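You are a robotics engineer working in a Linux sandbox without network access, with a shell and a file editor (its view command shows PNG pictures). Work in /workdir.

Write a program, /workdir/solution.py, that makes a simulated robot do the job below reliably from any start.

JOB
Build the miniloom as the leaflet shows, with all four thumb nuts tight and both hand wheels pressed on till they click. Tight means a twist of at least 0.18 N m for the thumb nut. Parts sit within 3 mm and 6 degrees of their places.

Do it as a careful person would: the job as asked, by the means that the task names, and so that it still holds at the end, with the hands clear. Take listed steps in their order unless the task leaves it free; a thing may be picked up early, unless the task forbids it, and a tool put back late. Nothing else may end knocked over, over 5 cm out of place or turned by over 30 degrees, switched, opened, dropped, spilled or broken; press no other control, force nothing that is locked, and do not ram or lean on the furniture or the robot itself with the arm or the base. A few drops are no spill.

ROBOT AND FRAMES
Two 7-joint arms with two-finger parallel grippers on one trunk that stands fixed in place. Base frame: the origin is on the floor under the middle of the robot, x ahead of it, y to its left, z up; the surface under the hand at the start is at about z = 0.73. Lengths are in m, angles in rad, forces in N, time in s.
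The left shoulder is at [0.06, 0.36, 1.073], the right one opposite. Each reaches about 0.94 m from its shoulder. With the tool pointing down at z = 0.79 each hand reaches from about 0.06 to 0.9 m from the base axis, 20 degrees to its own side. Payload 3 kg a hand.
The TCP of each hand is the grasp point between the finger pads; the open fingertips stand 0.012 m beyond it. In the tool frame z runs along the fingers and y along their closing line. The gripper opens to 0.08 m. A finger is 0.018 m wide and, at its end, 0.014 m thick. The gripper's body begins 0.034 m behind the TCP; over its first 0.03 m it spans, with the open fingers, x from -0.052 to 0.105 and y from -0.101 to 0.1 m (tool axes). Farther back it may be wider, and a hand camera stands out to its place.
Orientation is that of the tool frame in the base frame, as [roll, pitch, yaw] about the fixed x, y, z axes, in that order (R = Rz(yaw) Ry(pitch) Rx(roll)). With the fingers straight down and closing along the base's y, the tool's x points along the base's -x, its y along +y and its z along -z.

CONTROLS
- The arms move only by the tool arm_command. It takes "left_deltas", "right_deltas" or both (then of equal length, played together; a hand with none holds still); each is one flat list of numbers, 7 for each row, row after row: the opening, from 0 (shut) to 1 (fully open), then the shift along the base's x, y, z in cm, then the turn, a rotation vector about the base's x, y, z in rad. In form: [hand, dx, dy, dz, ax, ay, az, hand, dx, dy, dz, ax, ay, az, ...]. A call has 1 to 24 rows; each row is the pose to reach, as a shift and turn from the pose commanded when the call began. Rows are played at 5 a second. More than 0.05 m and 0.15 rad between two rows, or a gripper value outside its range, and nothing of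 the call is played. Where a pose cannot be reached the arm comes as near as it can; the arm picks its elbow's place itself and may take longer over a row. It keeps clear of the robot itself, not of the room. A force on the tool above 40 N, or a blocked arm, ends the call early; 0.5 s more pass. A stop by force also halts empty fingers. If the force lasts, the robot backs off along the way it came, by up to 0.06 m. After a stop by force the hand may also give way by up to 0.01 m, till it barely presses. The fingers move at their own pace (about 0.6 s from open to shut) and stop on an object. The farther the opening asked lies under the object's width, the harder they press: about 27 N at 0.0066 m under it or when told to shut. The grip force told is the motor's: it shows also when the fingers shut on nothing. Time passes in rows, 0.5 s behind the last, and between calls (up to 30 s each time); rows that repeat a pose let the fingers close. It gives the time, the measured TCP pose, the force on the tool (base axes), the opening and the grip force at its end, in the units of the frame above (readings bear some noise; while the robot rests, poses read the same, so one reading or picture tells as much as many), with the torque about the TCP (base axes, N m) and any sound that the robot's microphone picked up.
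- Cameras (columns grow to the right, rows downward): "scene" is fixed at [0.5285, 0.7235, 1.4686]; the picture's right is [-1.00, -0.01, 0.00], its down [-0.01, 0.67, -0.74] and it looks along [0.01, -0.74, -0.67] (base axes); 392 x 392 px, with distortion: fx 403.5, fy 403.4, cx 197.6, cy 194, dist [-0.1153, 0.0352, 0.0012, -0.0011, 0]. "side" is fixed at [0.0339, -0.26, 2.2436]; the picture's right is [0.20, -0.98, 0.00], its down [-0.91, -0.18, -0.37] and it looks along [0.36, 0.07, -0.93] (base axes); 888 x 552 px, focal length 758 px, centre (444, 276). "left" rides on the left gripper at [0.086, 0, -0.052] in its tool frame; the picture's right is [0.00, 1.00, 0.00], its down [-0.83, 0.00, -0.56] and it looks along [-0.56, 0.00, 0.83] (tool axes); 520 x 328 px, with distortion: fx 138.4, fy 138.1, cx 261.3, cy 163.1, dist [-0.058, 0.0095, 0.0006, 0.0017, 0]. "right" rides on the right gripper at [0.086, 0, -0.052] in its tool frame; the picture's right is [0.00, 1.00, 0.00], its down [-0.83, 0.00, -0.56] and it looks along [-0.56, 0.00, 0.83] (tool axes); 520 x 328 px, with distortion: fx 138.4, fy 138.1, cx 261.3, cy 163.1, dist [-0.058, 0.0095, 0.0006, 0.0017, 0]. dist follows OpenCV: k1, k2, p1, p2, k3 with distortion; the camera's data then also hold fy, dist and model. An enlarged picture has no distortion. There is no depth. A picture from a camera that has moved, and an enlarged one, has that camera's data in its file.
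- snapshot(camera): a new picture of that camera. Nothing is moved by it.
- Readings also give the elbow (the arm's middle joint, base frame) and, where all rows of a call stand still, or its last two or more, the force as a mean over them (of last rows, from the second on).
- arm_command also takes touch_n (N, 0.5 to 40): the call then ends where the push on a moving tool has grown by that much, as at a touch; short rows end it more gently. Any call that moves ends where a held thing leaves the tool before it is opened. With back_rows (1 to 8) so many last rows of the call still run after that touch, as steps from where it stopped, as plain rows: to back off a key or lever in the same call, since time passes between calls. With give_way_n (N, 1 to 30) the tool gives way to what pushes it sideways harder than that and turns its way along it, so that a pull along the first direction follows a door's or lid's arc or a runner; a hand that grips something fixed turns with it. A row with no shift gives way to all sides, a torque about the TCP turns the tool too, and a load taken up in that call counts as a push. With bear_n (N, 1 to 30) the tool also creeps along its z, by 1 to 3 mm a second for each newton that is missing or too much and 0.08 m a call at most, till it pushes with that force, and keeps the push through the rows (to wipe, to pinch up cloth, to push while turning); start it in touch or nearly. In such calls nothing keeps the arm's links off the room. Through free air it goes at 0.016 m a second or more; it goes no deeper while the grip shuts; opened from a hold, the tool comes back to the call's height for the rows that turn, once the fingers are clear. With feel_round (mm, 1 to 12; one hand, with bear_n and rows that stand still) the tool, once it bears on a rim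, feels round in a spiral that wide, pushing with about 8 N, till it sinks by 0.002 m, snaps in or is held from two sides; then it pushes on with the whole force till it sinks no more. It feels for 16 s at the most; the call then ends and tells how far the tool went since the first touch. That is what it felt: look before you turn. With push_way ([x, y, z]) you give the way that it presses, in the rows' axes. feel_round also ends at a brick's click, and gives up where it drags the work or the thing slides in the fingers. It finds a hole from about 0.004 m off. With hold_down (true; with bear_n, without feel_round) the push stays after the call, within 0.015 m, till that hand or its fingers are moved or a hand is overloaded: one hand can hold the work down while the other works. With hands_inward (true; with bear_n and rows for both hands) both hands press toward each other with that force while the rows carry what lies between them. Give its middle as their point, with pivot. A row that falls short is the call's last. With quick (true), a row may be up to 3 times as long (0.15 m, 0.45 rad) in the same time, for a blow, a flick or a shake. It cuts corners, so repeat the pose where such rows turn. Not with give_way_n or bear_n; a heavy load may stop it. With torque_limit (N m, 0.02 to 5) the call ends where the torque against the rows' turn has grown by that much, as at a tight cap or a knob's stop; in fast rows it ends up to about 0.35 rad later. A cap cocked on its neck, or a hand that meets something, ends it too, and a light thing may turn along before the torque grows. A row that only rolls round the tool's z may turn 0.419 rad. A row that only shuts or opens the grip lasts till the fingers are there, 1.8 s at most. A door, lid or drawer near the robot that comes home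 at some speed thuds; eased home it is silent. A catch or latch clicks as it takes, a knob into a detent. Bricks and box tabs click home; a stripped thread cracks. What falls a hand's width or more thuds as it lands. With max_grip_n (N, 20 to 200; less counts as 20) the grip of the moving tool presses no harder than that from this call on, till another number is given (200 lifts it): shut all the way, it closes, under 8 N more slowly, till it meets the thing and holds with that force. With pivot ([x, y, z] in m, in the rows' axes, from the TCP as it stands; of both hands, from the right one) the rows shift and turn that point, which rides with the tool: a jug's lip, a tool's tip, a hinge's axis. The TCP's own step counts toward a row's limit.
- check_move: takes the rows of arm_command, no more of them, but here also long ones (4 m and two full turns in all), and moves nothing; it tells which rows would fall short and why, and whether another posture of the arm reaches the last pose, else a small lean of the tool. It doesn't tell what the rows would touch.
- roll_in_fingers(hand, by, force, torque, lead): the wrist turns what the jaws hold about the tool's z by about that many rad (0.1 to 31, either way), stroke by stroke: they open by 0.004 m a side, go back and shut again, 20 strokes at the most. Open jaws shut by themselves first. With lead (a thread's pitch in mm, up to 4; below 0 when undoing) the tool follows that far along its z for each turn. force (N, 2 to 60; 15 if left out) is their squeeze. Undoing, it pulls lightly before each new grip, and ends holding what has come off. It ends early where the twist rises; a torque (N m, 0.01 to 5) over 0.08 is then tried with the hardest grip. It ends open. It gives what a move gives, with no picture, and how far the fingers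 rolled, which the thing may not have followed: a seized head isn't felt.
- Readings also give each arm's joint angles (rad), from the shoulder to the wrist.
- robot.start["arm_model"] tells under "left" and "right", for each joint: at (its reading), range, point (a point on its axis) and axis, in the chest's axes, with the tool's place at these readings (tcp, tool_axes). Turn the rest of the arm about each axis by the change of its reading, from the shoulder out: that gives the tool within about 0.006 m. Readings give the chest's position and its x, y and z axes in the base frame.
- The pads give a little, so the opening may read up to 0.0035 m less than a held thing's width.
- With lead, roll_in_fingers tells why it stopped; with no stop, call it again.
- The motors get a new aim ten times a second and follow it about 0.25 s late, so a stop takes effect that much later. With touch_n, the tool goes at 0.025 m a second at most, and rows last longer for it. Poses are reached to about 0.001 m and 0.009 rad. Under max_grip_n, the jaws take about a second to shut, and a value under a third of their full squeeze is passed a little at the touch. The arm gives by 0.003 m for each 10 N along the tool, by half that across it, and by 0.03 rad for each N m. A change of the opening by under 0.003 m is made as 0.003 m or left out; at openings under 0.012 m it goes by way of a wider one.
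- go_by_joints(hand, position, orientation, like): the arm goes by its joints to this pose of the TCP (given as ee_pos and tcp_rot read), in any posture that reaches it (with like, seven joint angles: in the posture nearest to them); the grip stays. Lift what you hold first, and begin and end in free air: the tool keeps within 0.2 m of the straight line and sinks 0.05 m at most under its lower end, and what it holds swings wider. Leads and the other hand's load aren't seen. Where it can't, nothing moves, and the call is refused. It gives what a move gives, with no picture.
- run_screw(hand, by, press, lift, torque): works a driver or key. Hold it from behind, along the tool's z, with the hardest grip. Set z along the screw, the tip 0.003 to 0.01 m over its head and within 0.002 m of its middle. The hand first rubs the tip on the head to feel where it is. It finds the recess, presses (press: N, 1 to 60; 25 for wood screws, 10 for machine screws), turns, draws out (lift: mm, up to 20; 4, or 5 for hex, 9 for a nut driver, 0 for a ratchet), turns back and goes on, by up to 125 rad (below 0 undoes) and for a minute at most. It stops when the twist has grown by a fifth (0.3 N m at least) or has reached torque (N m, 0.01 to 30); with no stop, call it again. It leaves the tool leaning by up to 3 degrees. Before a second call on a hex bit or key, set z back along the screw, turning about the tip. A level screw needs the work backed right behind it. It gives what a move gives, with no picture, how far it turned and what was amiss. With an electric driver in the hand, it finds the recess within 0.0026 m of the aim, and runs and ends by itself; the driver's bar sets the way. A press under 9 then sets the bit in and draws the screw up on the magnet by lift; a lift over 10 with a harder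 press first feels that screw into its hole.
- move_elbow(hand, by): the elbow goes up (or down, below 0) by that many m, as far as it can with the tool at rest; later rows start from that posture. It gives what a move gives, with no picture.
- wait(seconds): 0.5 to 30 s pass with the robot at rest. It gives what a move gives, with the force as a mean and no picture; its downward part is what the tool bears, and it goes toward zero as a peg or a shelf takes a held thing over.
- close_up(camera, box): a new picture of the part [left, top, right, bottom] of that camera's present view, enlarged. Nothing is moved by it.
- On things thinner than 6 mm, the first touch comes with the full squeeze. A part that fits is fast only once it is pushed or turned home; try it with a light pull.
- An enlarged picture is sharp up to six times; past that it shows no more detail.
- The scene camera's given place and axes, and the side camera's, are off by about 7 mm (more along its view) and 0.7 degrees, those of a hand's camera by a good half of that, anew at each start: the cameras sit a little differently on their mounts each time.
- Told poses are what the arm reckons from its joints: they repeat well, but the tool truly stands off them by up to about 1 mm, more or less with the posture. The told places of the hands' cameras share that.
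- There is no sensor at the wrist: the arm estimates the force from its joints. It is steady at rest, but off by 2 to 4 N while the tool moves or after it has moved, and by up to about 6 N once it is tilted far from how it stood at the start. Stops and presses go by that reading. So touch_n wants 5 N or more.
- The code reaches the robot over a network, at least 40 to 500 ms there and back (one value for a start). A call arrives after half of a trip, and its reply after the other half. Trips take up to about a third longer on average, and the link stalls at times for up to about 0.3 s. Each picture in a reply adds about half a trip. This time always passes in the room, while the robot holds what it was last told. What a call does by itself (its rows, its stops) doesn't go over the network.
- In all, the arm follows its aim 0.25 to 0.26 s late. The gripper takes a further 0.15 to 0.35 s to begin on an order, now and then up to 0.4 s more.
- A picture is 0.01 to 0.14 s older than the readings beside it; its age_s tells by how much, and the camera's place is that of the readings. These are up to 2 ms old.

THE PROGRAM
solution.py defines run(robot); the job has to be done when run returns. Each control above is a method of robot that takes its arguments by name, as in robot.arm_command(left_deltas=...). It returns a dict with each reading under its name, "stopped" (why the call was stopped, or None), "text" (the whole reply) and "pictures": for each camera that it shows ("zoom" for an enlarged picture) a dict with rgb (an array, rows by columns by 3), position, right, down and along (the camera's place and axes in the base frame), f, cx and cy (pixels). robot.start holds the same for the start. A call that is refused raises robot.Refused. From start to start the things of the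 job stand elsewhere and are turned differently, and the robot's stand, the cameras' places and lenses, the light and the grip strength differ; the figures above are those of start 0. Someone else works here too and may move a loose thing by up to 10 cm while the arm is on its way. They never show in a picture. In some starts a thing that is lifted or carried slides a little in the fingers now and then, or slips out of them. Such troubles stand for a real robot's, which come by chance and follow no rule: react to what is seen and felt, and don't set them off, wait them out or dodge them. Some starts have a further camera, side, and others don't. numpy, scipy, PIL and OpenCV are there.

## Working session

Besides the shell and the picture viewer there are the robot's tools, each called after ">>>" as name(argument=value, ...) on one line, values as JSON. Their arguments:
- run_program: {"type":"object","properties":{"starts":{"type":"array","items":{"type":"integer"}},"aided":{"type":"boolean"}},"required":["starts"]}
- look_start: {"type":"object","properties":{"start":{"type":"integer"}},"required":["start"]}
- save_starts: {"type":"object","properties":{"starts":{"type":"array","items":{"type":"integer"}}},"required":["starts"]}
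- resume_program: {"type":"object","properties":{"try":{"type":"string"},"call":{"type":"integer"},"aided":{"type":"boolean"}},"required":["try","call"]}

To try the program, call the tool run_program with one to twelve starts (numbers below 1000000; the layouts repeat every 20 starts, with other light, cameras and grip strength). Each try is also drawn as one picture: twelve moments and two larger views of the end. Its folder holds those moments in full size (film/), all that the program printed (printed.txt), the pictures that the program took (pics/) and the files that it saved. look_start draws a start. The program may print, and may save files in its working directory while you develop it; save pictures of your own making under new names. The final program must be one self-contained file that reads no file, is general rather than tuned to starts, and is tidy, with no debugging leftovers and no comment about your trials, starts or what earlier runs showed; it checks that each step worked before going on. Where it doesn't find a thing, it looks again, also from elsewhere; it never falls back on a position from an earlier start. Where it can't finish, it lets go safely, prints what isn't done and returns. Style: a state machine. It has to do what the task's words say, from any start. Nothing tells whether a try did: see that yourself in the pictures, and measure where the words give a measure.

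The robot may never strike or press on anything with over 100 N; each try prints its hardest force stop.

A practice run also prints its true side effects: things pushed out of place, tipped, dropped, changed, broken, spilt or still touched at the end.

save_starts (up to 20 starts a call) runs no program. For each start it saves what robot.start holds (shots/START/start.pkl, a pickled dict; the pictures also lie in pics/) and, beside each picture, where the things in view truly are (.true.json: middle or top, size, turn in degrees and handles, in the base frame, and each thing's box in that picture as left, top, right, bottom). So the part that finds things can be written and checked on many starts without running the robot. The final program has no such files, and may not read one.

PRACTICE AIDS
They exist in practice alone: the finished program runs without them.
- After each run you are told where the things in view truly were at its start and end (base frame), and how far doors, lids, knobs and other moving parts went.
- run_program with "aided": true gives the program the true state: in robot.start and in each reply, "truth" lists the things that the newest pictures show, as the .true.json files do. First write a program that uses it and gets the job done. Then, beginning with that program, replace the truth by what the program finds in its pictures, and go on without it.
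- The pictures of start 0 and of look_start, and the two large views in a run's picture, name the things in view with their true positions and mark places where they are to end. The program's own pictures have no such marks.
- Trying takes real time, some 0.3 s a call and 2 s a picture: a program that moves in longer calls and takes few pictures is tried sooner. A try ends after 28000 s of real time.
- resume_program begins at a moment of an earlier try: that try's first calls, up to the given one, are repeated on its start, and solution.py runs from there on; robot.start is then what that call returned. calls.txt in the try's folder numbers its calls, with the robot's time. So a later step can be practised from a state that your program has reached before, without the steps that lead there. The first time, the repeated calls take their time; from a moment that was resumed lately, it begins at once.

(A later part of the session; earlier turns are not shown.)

```bash
cd /workdir && cat src/h_build.py
```

```text
# ---------------------------------------------------------------- the job, as a state machine

AHEAD = (120, 0, 400, 176)
BROAD = (10, 0, 510, 315)
WIDE = (50, 0, 470, 270)
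ALONG = (130, 0, 390, 260)
TOUCH, FIRM_PUSH = 8, 31
TIGHT, THREAD_PITCH, STROKE = 0.21, 1.0, 2.4
FASTENED, ON_STUDS = ('nut', 'wheel'), ('keeper', 'rail')
LEEWAY = {'nut': 9.5, 'wheel': 4, 'heddle': 5.5}
MOST_MISHAPS, MOST_PLANS = 25, 120
MISRECKONINGS = (ArithmeticError, AttributeError, LookupError, TypeError, ValueError)


class Mishap(Exception):
    """A step did not work; the machine recovers and plans anew."""


class Builder:
    """Each state is a method that returns the next state, or None at the end."""

    def __init__(self, robot):
        self.robot = robot
        self.arms = {hand: Arm(robot, hand) for hand in SIDES}
        self.arm = self.bench = self.planner = self.job = None
        self.held, self.taken_at, self.braced = None, None, False
        self.leads, self.guesses, self.doubted, self.examined = [], [], [], []
        self.views, self.entries, self.flaws = [], [], []
        self.mishaps = self.plans = self.searches = self.sweeps = self.setbacks = self.attempts = 0
        self.height = self.proofs = 0

    def run(self):
        state = self.find_plate
        while state:
            state = self.step(state)

    def step(self, state):
        try:
            return state()
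        except (Mishap, self.robot.Refused) + MISRECKONINGS as mishap:
            print(f'{state.__name__}: {mishap}')
            self.mishaps += 1
            if state == self.finish:
                return None
            return self.recover if self.mishaps < MOST_MISHAPS else self.finish

    # -- helpers

    def route(self, arm, start, goal, held=None):
        part = None if held is None else self.job.part
        load = [] if held is None else [carry(held, part.shape.skin)]
        return Relief(self.bench.bodies(part)).route(arm.hand, start, goal, load)

    def travel(self, arm, goal, held=None):
        corners = self.route(arm, arm.pose, goal, held) if self.bench else [goal, goal]
        if corners is None:
            raise Mishap('no way leads there')
        self.follow(arm, corners, 0.045 if held is None else 0.03)

    def follow(self, arm, corners, stride):
        arm.raise_elbow()
        self.go(arm, *corners[:-1], stride=stride)
        arm.straighten()
        if length(corners[-1][:3, 3] - arm.pose[:3, 3]) > 3 * MM:
            self.go(arm, corners[-1], stride=0.014)

    @staticmethod
    def go(arm, *corners, **options):
        stopped = arm.move(*corners, **options)
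        if stopped:
            raise Mishap(stopped)

    def park(self, arm):
        if length(arm.pose[:3, 3] - PARKED[arm.hand][:3, 3]) > 0.03:
            self.travel(arm, PARKED[arm.hand])

    def take_arm(self, hand):
        self.park(self.arms['left' if hand == 'right' else 'right'])
        self.arm = self.arms[hand]
        return self.arm

    def view_from(self, hand, eye, rotation=DOWN, points=None):
        """A view, of the points or of all that is below, from that place or from as near to it as the arm reaches."""
        arm, tool = self.take_arm(hand), pose(eye, rotation) @ at(-86, 0, 52)
        ease = SHOULDERS[hand] + 0.45 * X - tool[:3, 3]
        choices = [shifted(tool, share * ease) for share in np.linspace(0, 1, 30)]
        self.travel(arm, next((choice for choice in choices if reach_margin(hand, choice) > 0.015
                               and self.route(arm, arm.pose, choice)), choices[-1]))
        return arm.look(AHEAD if points is None else arm.window(points))

    def look_round(self, centre):
        """Views of a place on the table from four sides."""
        hand, views = 'left' if centre[1] > 0 else 'right', []
        for yaw in (0.9, 0.1, -0.8, -1.9):
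            swing = turn(Z * yaw * SIDES[hand]) @ turn(Y * -0.15)
            views.append(self.view_from(hand, np.r_[centre[:2], TABLE_Z] + swing @ (-0.07, 0, 0.33), swing @ DOWN))
        return views

    def look_all_over(self, shift):
        views = []
        for row, y in enumerate((0.42, 0.2, -0.03, -0.27, -0.5)):
            for x, skew in ((-0.13, -0.04), (0.07, 0.04))[::BOTH[row % 2]]:
                eye = self.bench.origin[:3, 3] + (x, y + skew, 0.34) + shift
                views.append(self.view_from('left' if y > 0 else 'right', eye))
        return views

    def scene(self, views, *without):
        return Scene(views, self.bench.table, self.bench.bodies(*without))

    def lose(self, part, *frames):
        """Strikes a part off the bench, to be looked for round its last known pose and at the other poses."""
        for parts in (self.bench.loose, self.bench.fitted):
            if part in parts:
                parts.remove(part)
        self.leads.append(part.centre)
        self.guesses += [(part.kind, frame) for frame in frames or [part.frame]]

    def goal(self, short=0.0):
        """The tool pose that holds the part so many mm short of its place."""
        target = self.job.target
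        frame = target.frame if target.seat is None else self.bench.plate.frame @ target.seat
        return shifted(frame, way_out(self.job.kind, frame) * short * MM) @ inverse(self.held)

    def outward(self):
        return unit(self.goal(1)[:3, 3] - self.goal()[:3, 3])

    def shortfall(self):
        """How many mm the held part is still short of its place."""
        return (self.arm.pose[:3, 3] - self.goal()[:3, 3]) @ self.outward() / MM

    def aside(self):
        """How many mm the held part lies beside the way to its place."""
        return length((self.arm.pose - self.goal(self.shortfall()))[:3, 3]) / MM

    def measure_part(self, closely):
        """Finds the held part in a new picture, which it returns."""
        arm, part = self.arm, self.job.part
        self.check_grip()
        part.frame = arm.pose @ self.held
        if closely and part.kind not in LONG_GRIPS:
            view = arm.look(arm.window(np.vstack([part.corners + 0.02 * way for way in (X, -X, Y, -Y, -2 * Z)])))
        else:
            view = arm.look(ALONG if closely else WIDE)
        self.held = fit_held(part, self.held, arm.pose, [view], self.bench.fitted).frame
        view.blockers.append((part.shape, arm.pose @ self.held))
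        return view

    def measure(self, spread):
        """Finds the held part in a new picture, and the loom in all those taken since it was last touched."""
        self.views.append(self.measure_part(bool(self.views)))
        if not self.measure_loom(self.views, spread):
            raise Mishap('the loom is not where it was')
        if length(turn_of((self.held @ self.job.grasp.tool)[:3, :3])) > 0.26:
            self.give_up_hold(f'the {self.job.kind} has turned too far in the fingers')

    def give_up_hold(self, reason):
        self.setbacks = max(self.setbacks, 1)
        raise Mishap(reason)

    def measure_loom(self, views, spread, guess=None):
        loom = fit_loom(self.bench, views, spread, self.bench.plate.frame if guess is None else guess)
        if loom.quality > 0.4:
            self.bench.move_plate(loom.frame)
        return loom.quality > 0.4

    def feel_in(self, enough):
        """While the part rests on a rim and still gets on, feels round for the opening."""
        before = np.inf
        while enough < self.shortfall() < before - 2 and self.holding():
            before = self.shortfall()
            self.arm.play([self.arm.pose] * 3, bear_n=TOUCH, feel_round=3, push_way=(-self.outward()).tolist())

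    def holding(self):
        return self.arm.holds(self.job.grasp.width, self.job.grasp.rough)

    def check_grip(self):
        if not self.holding():
            raise Mishap(f'the {self.job.kind} is not in the fingers')

    # -- getting to know the table

    def find_plate(self):
        arm = self.take_arm('right')
        for place in ((0.52, -0.06, 1.14), (0.45, -0.2, 1.2), (0.45, 0.1, 1.2)):
            self.travel(arm, pose(place + 0.01 * self.mishaps * Y, DOWN))
            plate = find_base(arm.look(BROAD), [])
            if plate is not None:
                self.bench = Bench(plate)
                return self.calibrate
        raise Mishap('the base plate is not to be seen')

    def calibrate(self):
        """Looks at the plate with each wrist turned four ways, to learn how its camera sits."""
        plate, plates = self.bench.plate.frame, []
        for hand in ('right', 'left'):
            views = []
            for yaw, tilt in ((-1.4, 0), (0, 0.25), (0, -0.3), (0.9, 0)):
                swing = turn(Z * yaw * SIDES[hand]) @ turn(Y * tilt)
                views.append(self.view_from(hand, plate[:3, 3] + swing @ (-0.06, 0, 0.25), swing @ DOWN))
            starts = [shifted(plate, 0.012 * way) for way in (0 * X, X, -X, Y, -Y)]
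            agreement, mount, plate = max((fit_mount(views, start) for start in starts), key=lambda found: found[0])
            if agreement < 0.6:
                raise Mishap('the plate does not look the same from all sides')
            self.arm.mount = mount
            plates.append(plate)
        self.bench = Bench(nudged(plates[0], step_between(*plates) / 2))
        self.planner = Planner(self.bench)
        return self.survey

    def survey(self):
        """Looks over the whole table, from new places each time."""
        bench = self.bench
        views = self.look_all_over(((0, 0, 0), (0.04, -0.1, -0.03), (-0.03, 0.09, -0.03))[self.sweeps % 3])
        self.sweeps += 1
        if all(body.kind != 'leaflet' or body.centre[1] > bench.high[1] for body in bench.fixed):
            bench.fixed.append(find_leaflet(views, bench.origin))
        for upright in (False, True) if bench.loose or bench.fitted else (True,):
            self.leads += find_parts(bench, views, -np.inf, np.inf, bench.rests, upright)
        return self.plan

    def search(self):
        """Looks round a place for missing parts, however they lie."""
        centre = self.leads[0]
        self.leads = [lead for lead in self.leads if length((lead - centre)[:2]) > 0.05]
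        views = self.look_round(centre)
        if length((centre - self.bench.plate.centre)[:2]) < 0.2:
            self.measure_loom(views, 6)
        self.searches += 1
        low, high = centre[:2] - 0.28, centre[:2] + 0.28
        for upright in (False, True):
            leads = find_parts(self.bench, views, low, high, self.guesses + self.bench.rests, upright)
            self.leads += [lead for lead in leads if length((lead - centre)[:2]) > 0.05 and self.searches < 6]
        return self.plan

    def examine_beam(self):
        """Looks closely at both ends of a beam, to be sure which has the long tip."""
        beam = self.examined[-1]
        hand, eye = 'left' if beam.centre[1] > 0 else 'right', np.r_[beam.centre[:2] - (0.05, 0), TABLE_Z + 0.28]
        views = [self.view_from(hand, eye, points=carry(beam.frame, 1.25 * beam.shape.corners))]
        scene = self.scene(views, beam)
        sighting = scene.locate('beam', beam.frame, 5)
        if sighting.sure > 0.45:
            beam.frame = max((sighting.frame, sighting.frame @ at(0, 0, 0, 180)), key=scene.tip_shows)
        return self.plan

    # -- mishaps

    def recover(self):
        arm, job = self.arm, self.job
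        if self.taken_at is not None:
            self.planner.bar(job.hand, self.taken_at)
        if self.held is not None:
            if self.holding():
                return self.withdraw
            job.part.frame, self.held = arm.pose @ self.held, None
            self.lose(job.part, job.source.frame, shifted(job.target.frame, (job.kind == 'nut') * 6.5 * MM * Z))
            arm.grip(min(arm.width + 0.012, (job.grasp.width + 8) * MM))
        self.unbrace()
        for other in self.arms.values():
            if length(other.pose[:3, 3] - MEETING) < 0.12:
                other.move(other.pose @ at(0, 0, -130), stride=0.02)
        if arm.pose[2, 3] < TABLE_Z + 0.2:
            arm.move(shifted(arm.pose, 0.06 * way_in(arm.pose)), stride=0.015)
        return self.unbend if self.planner else self.find_plate

    def withdraw(self):
        """Backs a held part away to try again; the second time, it is put down to be taken anew."""
        job, arm, bench = self.job, self.arm, self.bench
        self.setbacks += 1
        if self.setbacks > 4:
            return self.let_go
        clear = ENTRIES[job.kind][0] + 10
        if length(arm.pose[:3, 3] - self.goal()[:3, 3]) < clear * MM:
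            self.go(arm, shifted(arm.pose, self.outward() * (clear - self.shortfall()) * MM), stride=0.005)
        self.unbrace()
        self.take_arm(job.hand)
        if self.views and not self.measure_loom(self.views, 6):
            self.go(arm, shifted(arm.pose, 0.12 * Z))
            view = self.measure_part(False)
            if not self.measure_loom([view], 8):
                self.measure_loom([view], 8, find_base(view, bench.fixed))
        if self.setbacks > 1:
            self.planner.bar(job.hand, job.target.frame @ job.grasp.tool)
            for refuge in itertools.islice(self.planner.refuges(job, self.held), 12):
                way = self.route(arm, arm.pose, refuge.frame @ inverse(self.held), self.held)
                if way and arm.can_follow(way):
                    job.target, job.sequel = refuge, None
                    break
        return self.carry

    def let_go(self):
        """Sets the held part down right where the hand is, to be looked for anew."""
        arm, part = self.arm, self.job.part
        arm.move(shifted(arm.pose, (TABLE_Z - arm.pose[2, 3]) * Z), stride=0.005, touch_n=TOUCH)
        arm.grip(arm.width + 0.012)
        part.frame, self.held = arm.pose @ self.held, None
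        self.lose(part)
        return self.recover

    def unbend(self):
        """An elbow that has swung out could meet a wall; with the tool upright in free air it comes back."""
        arm = self.arm
        if arm.elbow_out:
            with contextlib.suppress(Mishap):
                self.travel(arm, pose((0.5, 0.5 * arm.pose[1, 3], TABLE_Z + 0.26), DOWN))
        return self.plan

    # -- one transfer

    def plan(self):
        bench, kind = self.bench, self.bench.next_kind()
        self.plans, self.taken_at = self.plans + 1, None
        if kind is None or self.plans > MOST_PLANS:
            return self.finish
        if any(map(bench.unfound, SEATS)):
            if self.leads:
                return self.search
            if self.sweeps < (3 if bench.unfound(kind) else 2):
                return self.survey
        else:
            self.leads, self.guesses, self.sweeps, self.searches = [], [], 0, 0
        for part, seat, twist in itertools.product(bench.loose, bench.free_seats(kind), likenesses(kind)):
            if part.kind == kind not in FASTENED and part.upright and part.off(bench.plate.frame @ seat @ twist) < 2:
                bench.seat(part, seat @ twist)
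                return self.plan
        for part in bench.loose:
< truncated lines 329-379 >
            part.frame = turned
            return self.plan
        part.frame = pose(found[:3, 3], part.frame[:3, :3]) if spins else found
        job.source = self.planner.source(part)
        return self.plan if gone or job.source.gaps(job.grasp).min() < -1 * MM else self.grasp

    def grasp(self):
        job, arm = self.job, self.arm
        tool = job.part.frame @ job.grasp.tool
        up = way_in(tool)
        arm.move(shifted(tool, 0.06 * up), shifted(tool, 0.025 * up), stride=0.005, touch_n=TOUCH) \
            or arm.move(shifted(tool, 0.021 * up), tool, stride=0.005, touch_n=TOUCH)
        self.taken_at = tool
        if arm.pose[2, 3] - tool[2, 3] > 3 * MM:
            raise Mishap(f'the hand touched something over the {job.kind}')
        centred = (job.kind == 'nut', True, False)
        self.held = shifted(inverse(job.grasp.tool), np.where(centred, 0, carry(inverse(arm.pose), tool[:3, 3])))
        arm.grip(0)
        self.check_grip()
        if job.kind == 'nut' and job.target.seat is not None and job.target.has(job.part):
            self.height, self.attempts, self.proofs = self.shortfall(), 0, 0
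            return self.screw
        slides = job.kind == 'heddle' and job.part.upright and job.target.seat is None and not job.sequel
        return self.slide if slides else self.lift

    def slide(self):
        arm = self.arm
        shift = self.job.target.frame[:3, 3] - self.job.source.frame[:3, 3]
        along = self.job.part.frame[:3, 0]
        end = shifted(arm.pose, along * (along @ shift))
        self.go(arm, shifted(arm.pose, 3 * MM * Z), shifted(end, 3 * MM * Z), end, stride=0.008)
        return self.release

    def lift(self):
        job, arm = self.job, self.arm
        self.go(arm, shifted(arm.pose, 0.02 * way_out(job.kind, job.part.frame)), stride=0.005)
        self.check_grip()
        return self.carry

    def carry(self):
        job, self.taken_at = self.job, None
        if job.sequel:
            self.travel(self.arm, self.goal(), self.held)
            return self.hand_over
        if job.target.seat is None:
            self.travel(self.arm, self.goal(40), self.held)
            return self.lay_down if job.grasp.rough else self.set_down
        self.entries, self.attempts, self.arm.sounds = list(ENTRIES[job.kind]), 0, ''
        return self.sight

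    def hand_over(self):
        """The other hand takes the part in the air; only then does this one let go."""
        giver, taker, sequel = self.arm, self.arms[self.job.sequel.hand], self.job.sequel
        self.measure_part(True)
        self.go(giver, self.goal(), stride=0.01)
        tool = giver.pose @ self.held @ sequel.grasp.tool
        ready = tool @ at(0, 0, -130)
        taker.opening = opening = (sequel.grasp.width + 12) * MM
        self.go(taker, shifted(ready, SIDES[taker.hand] * 0.1 * Y), ready, tool @ at(0, 0, -50))
        stopped = taker.move(tool, stride=0.005, touch_n=TOUCH)
        if not stopped:
            taker.grip(0)
        if stopped or not taker.holds(sequel.grasp.width):
            taker.grip(opening)
            self.go(taker, ready)
            raise Mishap(f'the other hand could not take the {sequel.kind}')
        giver.grip((self.job.grasp.width + 12) * MM)
        self.job, self.arm, self.held = sequel, taker, inverse(sequel.grasp.tool)
        back = giver.pose @ at(0, 0, -130)
        self.go(giver, back, shifted(back, SIDES[giver.hand] * 0.1 * Y), stride=0.02)
        self.park(giver)
        self.measure_part(True)
        return self.carry

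    def sight(self):
        """Hovers beside the seat, so that the part does not hide it."""
        hover = self.goal(self.entries[0] + 22)
        side = hover[:3, 1] * np.sign(hover[:3, 1] @ (self.bench.plate.centre - hover[:3, 3]))
        self.travel(self.arm, shifted(hover, side * 0.04 * (self.job.kind == 'frame')), self.held)
        self.views = []
        self.measure(6)
        return self.brace if self.job.kind == 'wheel' and not self.braced else self.align

    def brace(self):
        """The left hand takes hold of the left side of the loom, opposite the wheel's seat."""
        left = self.arms['left']
        hold = levelled(self.bench.plate.frame) @ at(np.sign(self.job.target.seat[0, 3]) * 36, 90, 63) @ pose(rotation=DOWN)
        left.opening = 0.034
        self.travel(left, shifted(hold, 0.035 * Z))
        self.braced = True
        self.go(left, hold, stride=0.005, touch_n=TOUCH)
        left.grip(0)
        if not left.holds(16):
            raise Mishap('the left hand has no hold on the loom')
        self.views = []
        return self.align

    def unbrace(self):
        left = self.arms['left']
        if self.braced:
            left.grip(0.034)
            left.move(shifted(left.pose, 0.07 * Z))
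            self.braced = False

    def set_down(self):
        self.measure_part(True)
        self.arm.move(self.goal(25), self.goal(-1), stride=0.005, touch_n=TOUCH)
        if self.job.kind in dict(RESTING):
            self.feel_in(4)
        self.check_grip()
        if self.shortfall() > 5 + 5 * self.setbacks:
            raise Mishap(f'something is in the way of the {self.job.kind}')
        return self.release

    def lay_down(self):
        """Lets a roughly held part settle on the table, where it is then looked for anew."""
        job, arm = self.job, self.arm
        arm.move(self.goal(25), self.goal(), stride=0.005, touch_n=TOUCH)
        arm.grip(job.target.opening(job.grasp))
        job.part.frame, self.held = job.target.frame, None
        self.lose(job.part)
        raise Mishap(f'the {job.kind} had to be laid down')

    def align(self):
        """Hovers just short of the seat until a picture asks for no more than a small correction."""
        hover = self.entries[0] + 5
        for _ in range(3):
            self.go(self.arm, self.goal(hover + 10), self.goal(hover), stride=0.005)
            self.measure(2.5)
            if length(step_between(self.arm.pose, self.goal(hover)) * (1, 1, 1, 0.1, 0.1, 0.1)) < 4 * MM:
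                break
        self.arm.move(self.goal(hover - 2.5), stride=0.003, touch_n=TOUCH)
        return self.thread if self.job.kind in ON_STUDS else self.insert

    def thread(self):
        """Stirs the part onto its two studs, at first only so far that it can't jam if one end stays up."""
        arm, part, entry = self.arm, self.job.part, self.entries[0]
        radius = (1.2, 1.2, 1.8, 0.8, 1.5)[self.attempts] * MM
        angles = np.arange(20) * np.pi / 3 + 2.4 * self.attempts
        stir = [nudged(self.goal(short), np.r_[turn(Z * angle) @ X * radius, Z * 0.006 * np.sin(0.7 * angle)])
                for short, angle in zip(np.linspace(entry + 1, entry - 4, len(angles)), angles)]
        arm.play(stir + [self.goal(entry - 5.5)] * 2, touch_n=1.5 * TOUCH)
        self.measure_part(True)
        part.frame = arm.pose @ self.held
        if part.off(self.goal() @ self.held) > entry - 1.5:
            return self.retry
        arm.move(self.goal(entry - 6), self.goal(-2), stride=0.003, touch_n=TOUCH)
        self.feel_in(3)
        return self.release

    def insert(self):
        arm, kind, entry = self.arm, self.job.kind, self.entries[0]
        depth, leeway = self.entries[1] + 5 if self.entries[1:] else -2, LEEWAY.get(kind, 3)
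        arm.move(self.goal(entry + 2), self.goal(depth), stride=0.003, touch_n=TOUCH)
        self.feel_in(max(depth, 0) + leeway)
        self.check_grip()
        if self.aside() > 3:
            self.views = []
            self.measure(7)
        self.height = self.shortfall()
        astray = self.aside() > 3.5 + self.attempts / 2 + 2 * (kind == 'heddle')
        if astray or not -4 - 5 * (kind == 'wheel') < self.height < max(depth, 0) + leeway:
            return self.retry
        if kind == 'nut' and self.height < 2:
            self.give_up_hold('the nut does not take the thread')
        if kind == 'heddle' and self.height < leeway and self.aside() > 1:
            arm.move(self.goal(self.height + 1), self.goal(self.height), stride=MM, touch_n=TOUCH)
        self.entries, self.attempts, self.proofs = self.entries[1:], 0, 0
        return self.align if self.height > leeway else {'nut': self.screw, 'wheel': self.press}.get(kind, self.release)

    def retry(self):
        self.attempts += 1
        if self.attempts > (4 if self.job.kind in ON_STUDS else 3):
            raise Mishap(f'the {self.job.kind} does not go in')
        back = self.entries[0] + 10 - self.shortfall()
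        self.go(self.arm, shifted(self.arm.pose, self.outward() * back * MM), stride=0.004)
        self.views = []
        self.measure(5)
        return self.align

    def screw(self):
        """One stroke of the wrist. A nut is tight once it has twice withstood the twist and then held against the hand."""
        arm = self.arm
        if not self.attempts and length(lean_and_yaw(arm.hand, arm.pose)[0]) > 0.04:
            self.attempts += 1
            arm.grip(0.037)
            return self.regrip
        arm.grip(0)
        withstood = (self.height < 2 or self.attempts > 8) and arm.twist(0.7, swing=0.035, torque_limit=TIGHT)
        angle = min(STROKE - arm.roll, 0.8 if withstood else np.inf)
        arm.twist(angle, 0.8 * MM, 0.06 if withstood else 0.41)
        self.height = max(self.height - THREAD_PITCH * angle / (2 * np.pi), 0.3)
        borne = arm.torque[2]
        arm.grip(0.037)
        self.proofs += bool(withstood) and borne - arm.torque[2] > 0.08
        self.attempts += 1
        if self.proofs < 2 and self.attempts < 24:
            return self.regrip
        if self.proofs < 2:
            self.flaws.append('a thumb nut did not prove tight')
        return self.release

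    def regrip(self):
        """Turns the open hand back and sees how far the nut has come."""
        arm, nut = self.arm, self.job.part
        if arm.roll > STROKE - 1.5:
            arm.twist(-STROKE - arm.roll)
        nut.frame = self.goal(self.height) @ self.held
        if self.attempts % 2:
            view = arm.look(arm.window(carry(nut.frame, 2 * nut.shape.corners)))
            found = fit([(nut.shape, ALONE)], nut.frame, [view], [], (0.3, 0.3, 4, 0.1, 0.1, 0.1), (4, 3, 2, 1, 1))
            if found.quality > 0.5:
                self.height = max(self.height + 0.7 * (found.frame[2, 3] - nut.frame[2, 3]) / MM, 0.3)
        above = self.goal(self.height) @ self.held @ self.job.grasp.tool
        upright = pose(above[:3, 3], turn(Z * lean_and_yaw(arm.hand, arm.pose)[1]) @ DOWN)
        arm.play(between(arm.hand, arm.pose, upright, 0.01, 0.06))
        return self.screw

    def press(self):
        """Pushes the wheel along its axle till it clicks; if it does not, again with the shut fingertips."""
        arm, out = self.arm, self.outward()
        while 'snap' not in arm.sounds and arm.force @ out < FIRM_PUSH + 2 * self.attempts and self.shortfall() > -30:
            if arm.move(shifted(arm.pose, -2 * MM * out), stride=MM):
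                break
        arm.move(shifted(arm.pose, out * (arm.force @ out) * 0.45 * MM), stride=0.003)
        if 'snap' in arm.sounds:
            return self.release
        self.attempts += 1
        if self.attempts > 2:
            raise Mishap('the wheel does not click')
        if self.attempts == 1:
            arm.grip(0.055)
            self.go(arm, shifted(self.goal(25), -0.002 * Z), stride=0.008)
            arm.grip(0)
            arm.move(shifted(self.goal(-10), -0.002 * Z), stride=0.003, touch_n=TOUCH)
        return self.press

    def release(self):
        job, arm, out = self.job, self.arm, self.outward()
        job.part.frame, self.held = job.target.frame, None
        if job.target.seat is not None:
            self.bench.seat(job.part, job.target.seat)
        arm.grip(job.target.opening(job.grasp))
        arm.move(shifted(arm.pose, 0.015 * out), shifted(arm.pose, 0.015 * out + 0.055 * Z), stride=0.012)
        self.unbrace()
        return self.centre if job.kind == 'heddle' and job.target.seat is not None else self.check

    def centre(self):
        """The heddle has play along its length. If it clearly lies off the middle, it is taken once more and shifted."""
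        def ends_show(far):
            frame, others = shifted(heddle.frame, far * MM * along), self.bench.bodies(heddle)
            return fit([(heddle.shape, ALONE)], frame, views, others, (1, 1, 0.3, 0.01, 0.01, 0.3), (1.2, 1, 1)).weakest

        job, arm, views = self.job, self.arm, [self.arm.look(WIDE)]
        self.measure_loom(views, 6)
        heddle, along = job.part, job.part.frame[:3, 0]
        far = max((-3, -2, 2, 3), key=ends_show)
        if ends_show(far) > max(0.35, *map(ends_show, (-1, 0, 1))) + 0.15:
            off = far * MM * along
            tool = shifted(heddle.frame @ job.grasp.tool, off)
            if not arm.move(shifted(tool, 0.03 * Z), tool, stride=0.005, touch_n=TOUCH):
                arm.grip(0)
                arm.move(shifted(arm.pose, MM * Z), shifted(arm.pose, MM * Z - 0.55 * off), stride=MM)
                arm.grip(job.target.opening(job.grasp))
            arm.move(shifted(tool, 0.07 * Z), stride=0.012)
        return self.check

    def check(self):
        """Sees that the part is where it was put, if need be from more sides; with the heddle, the blocks too.
        Nuts and wheels have shown it by holding."""
        def in_place(part):
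            sighting = self.scene(views, part).locate(part.kind, part.frame, 3)
            return sighting.fit.quality > 0.62 and part.off(sighting.frame) < (2.8 if fitted else 4)

        job, views = self.job, [self.arm.look(WIDE)]
        fitted, unsure = job.part.seat is not None, [job.part]
        if fitted:
            self.measure_loom(views, 6)
            unsure = [] if job.kind in FASTENED else self.bench.fitted[-3:] if job.kind == 'heddle' else unsure
        unsure = [part for part in unsure if not in_place(part)]
        if fitted and unsure:
            views = self.look_round(job.part.centre)
            self.measure_loom(views, 6)
        for part in [part for part in unsure if not in_place(part)]:
            print(f'check: the {part.kind} is not where it was put')
            self.lose(part)
        return self.unbend

    def finish(self):
        """Sets down whatever is still held, takes the hands away and tells what is not done."""
        with contextlib.suppress(Mishap, self.robot.Refused):
            if self.held is not None:
                self.let_go()
            self.unbrace()
        for arm in self.arms.values():
            with contextlib.suppress(Mishap, self.robot.Refused):
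                self.park(arm)
        missing = [kind for kind in SEATS for _ in (self.bench.free_seats(kind) if self.bench else SEATS[kind])]
        undone = self.flaws + (['not fitted: ' + ', '.join(missing)] if missing else [])
        print('; '.join(undone) or 'The miniloom is built.')
        return None


def run(robot):
    Builder(robot).run()
```

```bash
cd /workdir && cat src/c_vision.py src/d_arm.py
```

```text
# ---------------------------------------------------------------- pictures

CONTRAST = np.array([[0.33, 0.34, 0.33], [1.2, -1.2, 0], [0.3, 0.3, -0.6]], np.float32)
TABLE_TINT = np.array([-0.18, 0.27, 4.9])


def tints(rgb):
    """Two logarithmic colour ratios and the brightness, each against the table top: the commonest of the greens."""
    logs = np.log(cv2.GaussianBlur(rgb, (0, 0), 0.8) + 6)
    tint = np.dstack([logs[..., 0] - logs[..., 1], logs[..., 1] - logs[..., 2], logs[..., :2].max(-1)])
    pixels, table = tint[::2, ::2].reshape(-1, 3), TABLE_TINT
    red, yellow = pixels[:, 0], pixels[:, 1]
    greens = pixels[(np.abs(red - table[0]) < 0.24) & (np.abs(yellow - red - table[1] + table[0]) < 0.16)]
    if len(greens) > 0.02 * len(pixels):
        some = greens[::len(greens) // 300 + 1, :2]
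        commonest = some[np.argmax((length(some[:, None] - some) < 0.04).sum(1))]
        table = np.median(pixels[(np.abs(pixels[:, :2] - commonest) < (0.1, 0.12)).all(1)], 0)
    return (tint - table).astype(np.float32)


class View:
    """A picture with its camera. `mount` corrects the told place of the camera."""

    def __init__(self, picture, mount=None, blockers=()):
        self.rgb = np.asarray(picture['rgb'], np.float32)
        self.contrast = cv2.GaussianBlur(self.rgb @ CONTRAST.T, (0, 0), 0.7)
        self.tint = tints(self.rgb)
        axes = np.array([picture[name] for name in ('right', 'down', 'along')], float).T
        self.told = pose(picture['position'], Rotation.from_matrix(axes).as_matrix())
        self.focal = np.array([picture['f'], picture.get('fy', picture['f'])], float)
        self.centre = np.array([picture['cx'], picture['cy']], float) - 0.5
        self.dist = np.asarray(picture.get('dist', np.zeros(5)), float)
        self.blockers = list(blockers)
        self.remount(np.eye(4) if mount is None else mount)

    def remount(self, mount):
        self.camera = self.told @ mount
        self.eye = self.camera[:3, 3]

    def project(self, points):
        """Pixels of the points, and whether they lie in the picture."""
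        local = carry(inverse(self.camera), points)
        flat = local[..., :2] / np.maximum(local[..., 2:], 1e-3)
        square = np.minimum((flat ** 2).sum(-1, keepdims=True), 6)
        pixels = flat * (1 + self.dist[0] * square + self.dist[1] * square ** 2) * self.focal + self.centre
        size = np.array(self.rgb.shape[1::-1])
        return pixels, (local[..., 2] > 0.02) & ((pixels > 2) & (pixels < size - 3)).all(-1)

    def heights(self, shape, frame):
        """For each pixel of an enlarged picture: the height at which its line of sight meets the body, or 0."""
        heights = np.zeros(self.rgb.shape[:2], np.float32)
        for solid in shape.solids:
            outline = cv2.convexHull(np.int32(np.clip(self.project(carry(frame, solid.corners))[0], -3e4, 3e4)))
            rows, columns = np.nonzero(cv2.fillConvexPoly(np.zeros(heights.shape, np.uint8), outline, 1))
            rays = np.c_[(np.c_[columns, rows] - self.centre) / self.focal, np.ones(len(rows))] @ self.camera[:3, :3].T
            met = self.eye[2] + solid.meets(carry(inverse(frame), self.eye), rays @ frame[:3, :3]) * -np.abs(rays[:, 2])
            heights[rows, columns] = np.maximum(heights[rows, columns], met)
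        return heights

    def unhidden(self, points, bodies):
        free = np.ones(len(points), bool)
        for shape, frame in list(bodies) + self.blockers:
            into = inverse(frame)
            free[free] = ~shape.hides(carry(into, self.eye), carry(into, points[free]), 0.5 * MM)
        return free


def sample(image, pixels):
    pixels = np.asarray(pixels, np.float32)
    return cv2.remap(image, pixels[..., 0], pixels[..., 1], cv2.INTER_LINEAR, borderMode=cv2.BORDER_REPLICATE)


class Edges:
    """The edge points of one body that one view shows, to be matched with the picture."""

    def __init__(self, view, shape, frame, others):
        self.view, self.shape = view, shape
        index, outline = shape.edges_seen_from(carry(inverse(frame), view.eye))
        points = carry(frame, shape.points[index])
        keep = view.project(points)[1]
        keep[keep] = view.unhidden(points[keep], others)
        self.index, self.outline = index[keep], outline[keep]

    def match(self, frame, reach):
        """For each point: its place, the way across its edge, how far off (m) the picture's
        edge lies that way, the size of a pixel there, and the edge's strength."""
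        view = self.view
        points = carry(frame, self.shape.points[self.index])
        tangents = self.shape.tangents[self.index] @ frame[:3, :3].T
        across = unit(np.cross(tangents, points - view.eye))
        pixels = view.project(points)[0]
        along = unit(view.project(points + 1e-4 * tangents)[0] - pixels)
        normal = along[:, ::-1] * (1, -1)
        scale = ((view.project(points + 1e-4 * across)[0] - pixels) * normal).sum(1) / 1e-4
        normal, scale = normal * np.sign(scale)[:, None], np.maximum(np.abs(scale), 1)
        span = np.clip(reach * scale, 2, 40)
        steps = np.arange(-np.ceil(span.max()) - 2, np.ceil(span.max()) + 3)
        line = pixels[:, None] + steps[None, :, None] * normal[:, None]
        profile = sum(sample(view.contrast, line + side * along[:, None]) for side in (-1.0, 0.0, 1.0)) / 3
        slope = length(profile[:, 2:] - profile[:, :-2])
        slope /= profile[:, :, 0].mean(1, keepdims=True) + 40
        before, middle, after, steps = slope[:, :-2], slope[:, 1:-1], slope[:, 2:], steps[2:-2]
        peaks = (middle >= before) & (middle > after) & (np.abs(steps) <= span[:, None])
        best = np.argmax(peaks * np.sqrt(middle) * np.exp(-(steps / span[:, None]) ** 2), 1)
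        pick = np.arange(len(best)), best
        bend = np.minimum(before[pick] + after[pick] - 2 * middle[pick], -1e-9)
        offset = steps[best] + np.clip(0.5 * (before[pick] - after[pick]) / bend, -0.5, 0.5)
        return points, across, offset / scale, 1 / scale, middle[pick] * peaks[pick]

    def equations(self, frame, reach, fine=False):
        """Points, ways across, misses and their weights. `fine` takes the shape's sizes to be exact."""
        points, across, miss, pixel, strength = self.match(frame, reach)
        trust = np.clip(strength / 0.1 - 0.2, 0, 1) * np.where(self.outline, 1, 0.3)
        doubt = np.hypot(0.3 * pixel, 0.04 * MM) if fine else np.hypot(pixel, 0.5 * MM)
        return points, across, miss, trust / doubt ** 2


def robust_step(rows, miss, weight, scale, stiffness, strayed):
    """A least-squares step that sheds outliers; a prior pulls back what has strayed."""
    step = np.zeros(rows.shape[1])
    for width in (2 * scale, scale, scale, scale):
        share = weight / (1 + ((miss - rows @ step) / width) ** 2) ** 2
        weighted = rows * share[:, None]
        step = np.linalg.solve(weighted.T @ rows + np.diag(stiffness), weighted.T @ miss - stiffness * strayed)
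    return step


class Fit:
    """The outcome of fitting shapes to pictures. `quality` is the share of their outline
    that the pictures confirm, `weakest` that share for the worst confirmed direction."""

    def __init__(self, frame, matches, slack):
        self.frame, self.quality, self.weakest, self.count = frame, 0.0, 0.0, 0
        if not matches:
            return
        _, across, miss, pixel, strength = (np.concatenate(column) for column in zip(*matches))
        self.count = len(miss)
        if self.count < 10:
            return
        good = np.clip(strength / 0.06 - 0.5, 0, 1) * np.exp(-(miss / (slack * MM + 0.6 * pixel)) ** 4)
        self.quality = good.mean()
        bearing = (across @ frame[:3, :3]) ** 2
        self.weakest = ((good @ bearing + 0.3) / (bearing.sum(0) + 0.6)).min()

    @property
    def merit(self):
        return self.quality + self.weakest


def fit(members, frame, views, others, freedom, reaches, axes=np.eye(3), expected=None, slack=0.6, fine=False):
    """Fits rigidly joined (shape, place) members to the views, starting at `frame`.
    `freedom` is the spread allowed (3 x mm, 3 x degrees, along `axes`) about `expected`;
    `reaches` are the search widths (mm), round by round; `slack` (mm) is how far off an edge still counts."""
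    expected = frame if expected is None else expected
    stiffness = 1 / np.r_[np.array(freedom[:3]) * MM, np.radians(freedom[3:])] ** 2
    both = np.kron(np.eye(2), axes)

    def gather():
        placed = [(shape, frame @ place) for shape, place in members]
        found = [(Edges(view, *placed[i], placed[:i] + placed[i + 1:] + list(others)), members[i][1])
                 for view in views for i in range(len(members))]
        return [(edges, place) for edges, place in found if len(edges.index)]

    seen, seen_at = gather(), frame
    for reach in reaches:
        if not seen:
            break
        points, across, miss, weight = (np.concatenate(column) for column in zip(
            *[edges.equations(frame @ place, reach * MM, fine) for edges, place in seen]))
        rows = np.hstack([across, np.cross(points - frame[:3, 3], across)]) @ both
        step = robust_step(rows, miss, 0.3 * weight, max(0.4 * reach, 0.5) * MM, stiffness,
                           step_between(expected, frame) @ both)
        frame = nudged(frame, both @ step)
        if length(step_between(seen_at, frame) * (1, 1, 1, 0.05, 0.05, 0.05)) > 3 * MM:
            seen, seen_at = gather(), frame
    return Fit(frame, [[column[edges.outline] for column in edges.match(frame @ place, (1.4 + slack) * MM)]
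                       for edges, place in seen], slack)


def fit_mount(views, plate):
    """Finds how a hand's camera truly sits, and the plate, from views with the hand turned and shifted.
    Returns how well the worst view agrees, the mount and the plate."""
    mount, expected = np.eye(4), plate
    stiffness = 1 / np.array([0.02, 0.02, 1e-5, 1e-5, 1e-5, 0.1] + [0.004] * 3 + [0.007] * 3) ** 2
    for reach in np.geomspace(22, 1.5, 14):
        rows, misses, weights = [], [], []
        for view in views:
            view.remount(mount)
            points, across, miss, weight = Edges(view, SHAPES['base'], plate, ()).equations(plate, reach * MM)
            told = view.told[:3, :3]
            rows.append(np.hstack([across, np.cross(points - plate[:3, 3], across),
                                   -across @ told, -np.cross(points - view.eye, across) @ told]))
            misses.append(miss)
            weights.append(weight)
        step = robust_step(np.vstack(rows), np.concatenate(misses), 0.1 * np.concatenate(weights),
                           0.5 * reach * MM, stiffness,
                           np.r_[step_between(expected, plate), step_between(np.eye(4), mount)])
        plate, mount = nudged(plate, step[:6]), nudged(mount, step[6:])
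    return min(fit([(SHAPES['base'], ALONE)], plate, [view], (), [1] * 6, ()).quality for view in views), mount, plate


# ---------------------------------------------------------------- the arms

SHOULDERS = {'left': np.array([0.06, 0.36, 1.073]), 'right': np.array([0.06, -0.36, 1.073])}
SIDES = {'left': 1, 'right': -1}
PARKED = {'left': pose((0.32, 0.70, 1.12), DOWN), 'right': pose((0.42, -0.56, 1.14), DOWN)}
WRIST_MIDDLE, WRIST_SWING = -0.785, 2.7
FLANGE = 0.207


def reach_margin(hand, tool):
    """How far (m) a tool pose lies inside the arm's reach; the wrist's roll counts 0.1 m a radian."""
    out = (tool[:3, 3] - FLANGE * tool[:3, 2] - SHOULDERS[hand]) @ tool[:3, :3]
    span = np.hypot(out[2], np.hypot(out[0], out[1]) - 0.088)
    roll = wrap(SIDES[hand] * np.arctan2(-out[1], -out[0]) - WRIST_MIDDLE)
    return min(0.71 - span, 0.5 * (span - 0.215), 0.1 * (WRIST_SWING - abs(roll)))


def wrist_margin(hand, tool):
    """About how far (rad) the wrist could still bend back at a tool pose."""
    out = (tool[:3, 3] - FLANGE * tool[:3, 2] - SHOULDERS[hand]) @ tool[:3, :3]
    across = np.hypot(out[0], out[1]) - 0.088
    span = np.hypot(out[2], across)
    return np.arctan2(across, out[2]) - np.arccos(min((0.0476 + span ** 2) / (0.786 * span), 1)) + 0.364


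def eased(hand, tool):
    """The tool pose, or one a little farther out if it is too near to the shoulder."""
    away = unit((carry(tool, -FLANGE * Z) - SHOULDERS[hand]) * (1, 1, 0))
    return shifted(tool, away * max((0, 0.015, 0.03), key=lambda far: min(
        reach_margin(hand, shifted(tool, far * away)), 0) - 0.1 * far))


def lean_and_yaw(hand, tool):
    """Splits a tool pose into a lean and a yaw, the yaw counted the way the wrist can go."""
    along = tool[:3, 2]
    lean = unit(np.cross(-Z, along)) * np.arccos(np.clip(-along[2], -1, 1))
    level = turn(-lean) @ tool[:3, :3] @ DOWN
    out = tool[:3, 3] - FLANGE * along - SHOULDERS[hand]
    middle = np.arctan2(out[1], out[0]) + SIDES[hand] * WRIST_MIDDLE
    return lean, middle + wrap(np.arctan2(level[1, 0], level[0, 0]) - middle)


def between(hand, first, second, stride, swing=0.13):
    """Poses from the first (left out) to the second in even steps."""
    (lean0, yaw0), (lean1, yaw1) = lean_and_yaw(hand, first), lean_and_yaw(hand, second)
    if abs(wrap(yaw1 - yaw0)) < 0.1 and length(second[:2, 3] - first[:2, 3]) < 0.05:
        yaw1 = yaw0 + wrap(yaw1 - yaw0)
    shift = second[:3, 3] - first[:3, 3]
    count = int(np.ceil(max(length(shift) / stride, np.hypot(length(lean1 - lean0), yaw1 - yaw0) / swing, 1e-3)))
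    return [pose(first[:3, 3] + share * shift,
                 turn(lean0 + share * (lean1 - lean0)) @ turn(Z * (yaw0 + share * (yaw1 - yaw0))) @ DOWN)
            for share in np.arange(1, count + 1) / count]


def through(hand, corners, stride, swing=0.13, dwell=0):
    """Even steps through the corners (the first left out), repeating each corner `dwell` times."""
    return [step for first, second in zip(corners, corners[1:])
            for step in between(hand, first, second, stride, swing) + [second] * dwell]


class Arm:
    """One arm with its gripper and camera. Moves count from the measured pose, which evens out sag."""

    def __init__(self, robot, hand):
        self.robot, self.hand = robot, hand
        self.opening, self.mount, self.sounds = FULL_OPENING, np.eye(4), ''
        self.read(robot.start)
        self.lens = View(robot.start['pictures'][hand])
        self.lens_tool = self.pose

    def read(self, reply):
        """Takes in a reply and returns why its call was stopped, or None."""
        self.sounds += ' '.join(line for line in reply['text'].splitlines() if line.startswith('heard'))
        self.joints = np.array(reply[self.hand + '_joint angles'])
        self.roll = SIDES[self.hand] * (WRIST_MIDDLE - self.joints[6])
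        self.pose = pose(reply[self.hand + '_ee_pos'],
                         Rotation.from_euler('xyz', reply[self.hand + '_tcp_rot']).as_matrix())
        self.width = reply[self.hand + '_grip_width']
        self.force, self.torque = (np.array(reply[self.hand + name]) for name in ('_force', '_wrist_torque'))
        return reply.get('stopped')

    def rows(self, origin, poses):
        rows, last = [], np.zeros(3)
        for step in (step_between(origin, target) for target in poses):
            last = min((step[3:] + whole * 2 * np.pi * unit(step[3:]) for whole in (0, -1, 1)),
                       key=lambda rotation: length(rotation - last))
            rows += [self.opening / FULL_OPENING, *(100 * step[:3]), *last]
        return {self.hand + '_deltas': [float(value) for value in rows]}

    def play(self, poses, **options):
        """Runs through the poses and returns why it stopped short, or None."""
        origin = self.pose
        for first in range(0, len(poses), 22):
            batch = poses[first:first + 22]
            stopped = self.read(self.robot.arm_command(**self.rows(origin, batch), **options))
            origin = batch[-1]
            if stopped:
                return stopped
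            if length(step_between(origin, self.pose) * (1, 1, 1, 0.2, 0.2, 0.2)) > 0.025:
                return 'the arm fell short'
        return None

    def move(self, *corners, stride=0.04, **options):
        return self.play(through(self.hand, [self.pose, *corners], stride, dwell=1), **options)

    def twist(self, angle, sink=0.0, swing=0.41, **options):
        """Lowers the upright tool by `sink`, then turns it clockwise as seen from above."""
        steps = np.linspace(0, -angle, int(abs(angle) / swing) + 2)
        return self.play([nudged(self.pose, np.r_[-sink * Z, step * Z]) for step in steps], **options)

    @property
    def elbow_out(self):
        return abs(np.sin(self.joints[1]) * np.sin(self.joints[2])) > 0.35

    def raise_elbow(self):
        """Brings the elbow back up if it has swung out to the side."""
        if self.elbow_out:
            with contextlib.suppress(self.robot.Refused):
                self.read(self.robot.move_elbow(hand=self.hand, by=0.4))

    def straighten(self):
        """In free air: untwists the shoulder and the upper arm."""
        self.raise_elbow()
        if abs(self.joints[2]) > 0.4:
            out, like = carry(self.pose, -FLANGE * Z) - SHOULDERS[self.hand], self.joints.copy()
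            like[[0, 1, 2, 4]] = -SIDES[self.hand] * np.arctan2(out[1], out[0]), like[1] * np.cos(like[2]), 0, 0
            with contextlib.suppress(self.robot.Refused):
                self.read(self.robot.go_by_joints(
                    hand=self.hand, position=self.pose[:3, 3].tolist(), like=like.tolist(),
                    orientation=Rotation.from_matrix(self.pose[:3, :3]).as_euler('xyz').tolist()))

    def can_follow(self, corners):
        steps = through(self.hand, [self.pose, *corners], 1.0, 1.2)
        try:
            return 'fall short' not in self.robot.check_move(**self.rows(self.pose, steps[:24]))['text']
        except self.robot.Refused:
            return False

    def grip(self, opening):
        self.opening = min(opening, FULL_OPENING)
        self.play([self.pose] * 4)

    def holds(self, width, or_less=False):
        """Whether the shut fingers stand as far apart as on a thing that many mm wide."""
        return (3 if or_less else width - 4.5) < self.width / MM < width + 2.5 + 3 * or_less

    def window(self, points):
        """The part of the camera's picture that shows the points."""
        pixels = self.lens.project(carry(self.lens_tool @ inverse(self.pose), points))[0]
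        size = np.array(self.lens.rgb.shape[1::-1])
        low = np.clip(pixels.min(0) - 12, 0, size - 70)
        return np.r_[low, np.clip(pixels.max(0) + 12, low + 70, size)]

    def look(self, window):
        picture = self.robot.close_up(camera=self.hand, box=[int(value) for value in window])['pictures']['zoom']
        return View(picture, self.mount, [(fingers(round(self.width / MM)), self.pose), (PALM_BODY, self.pose)])
```

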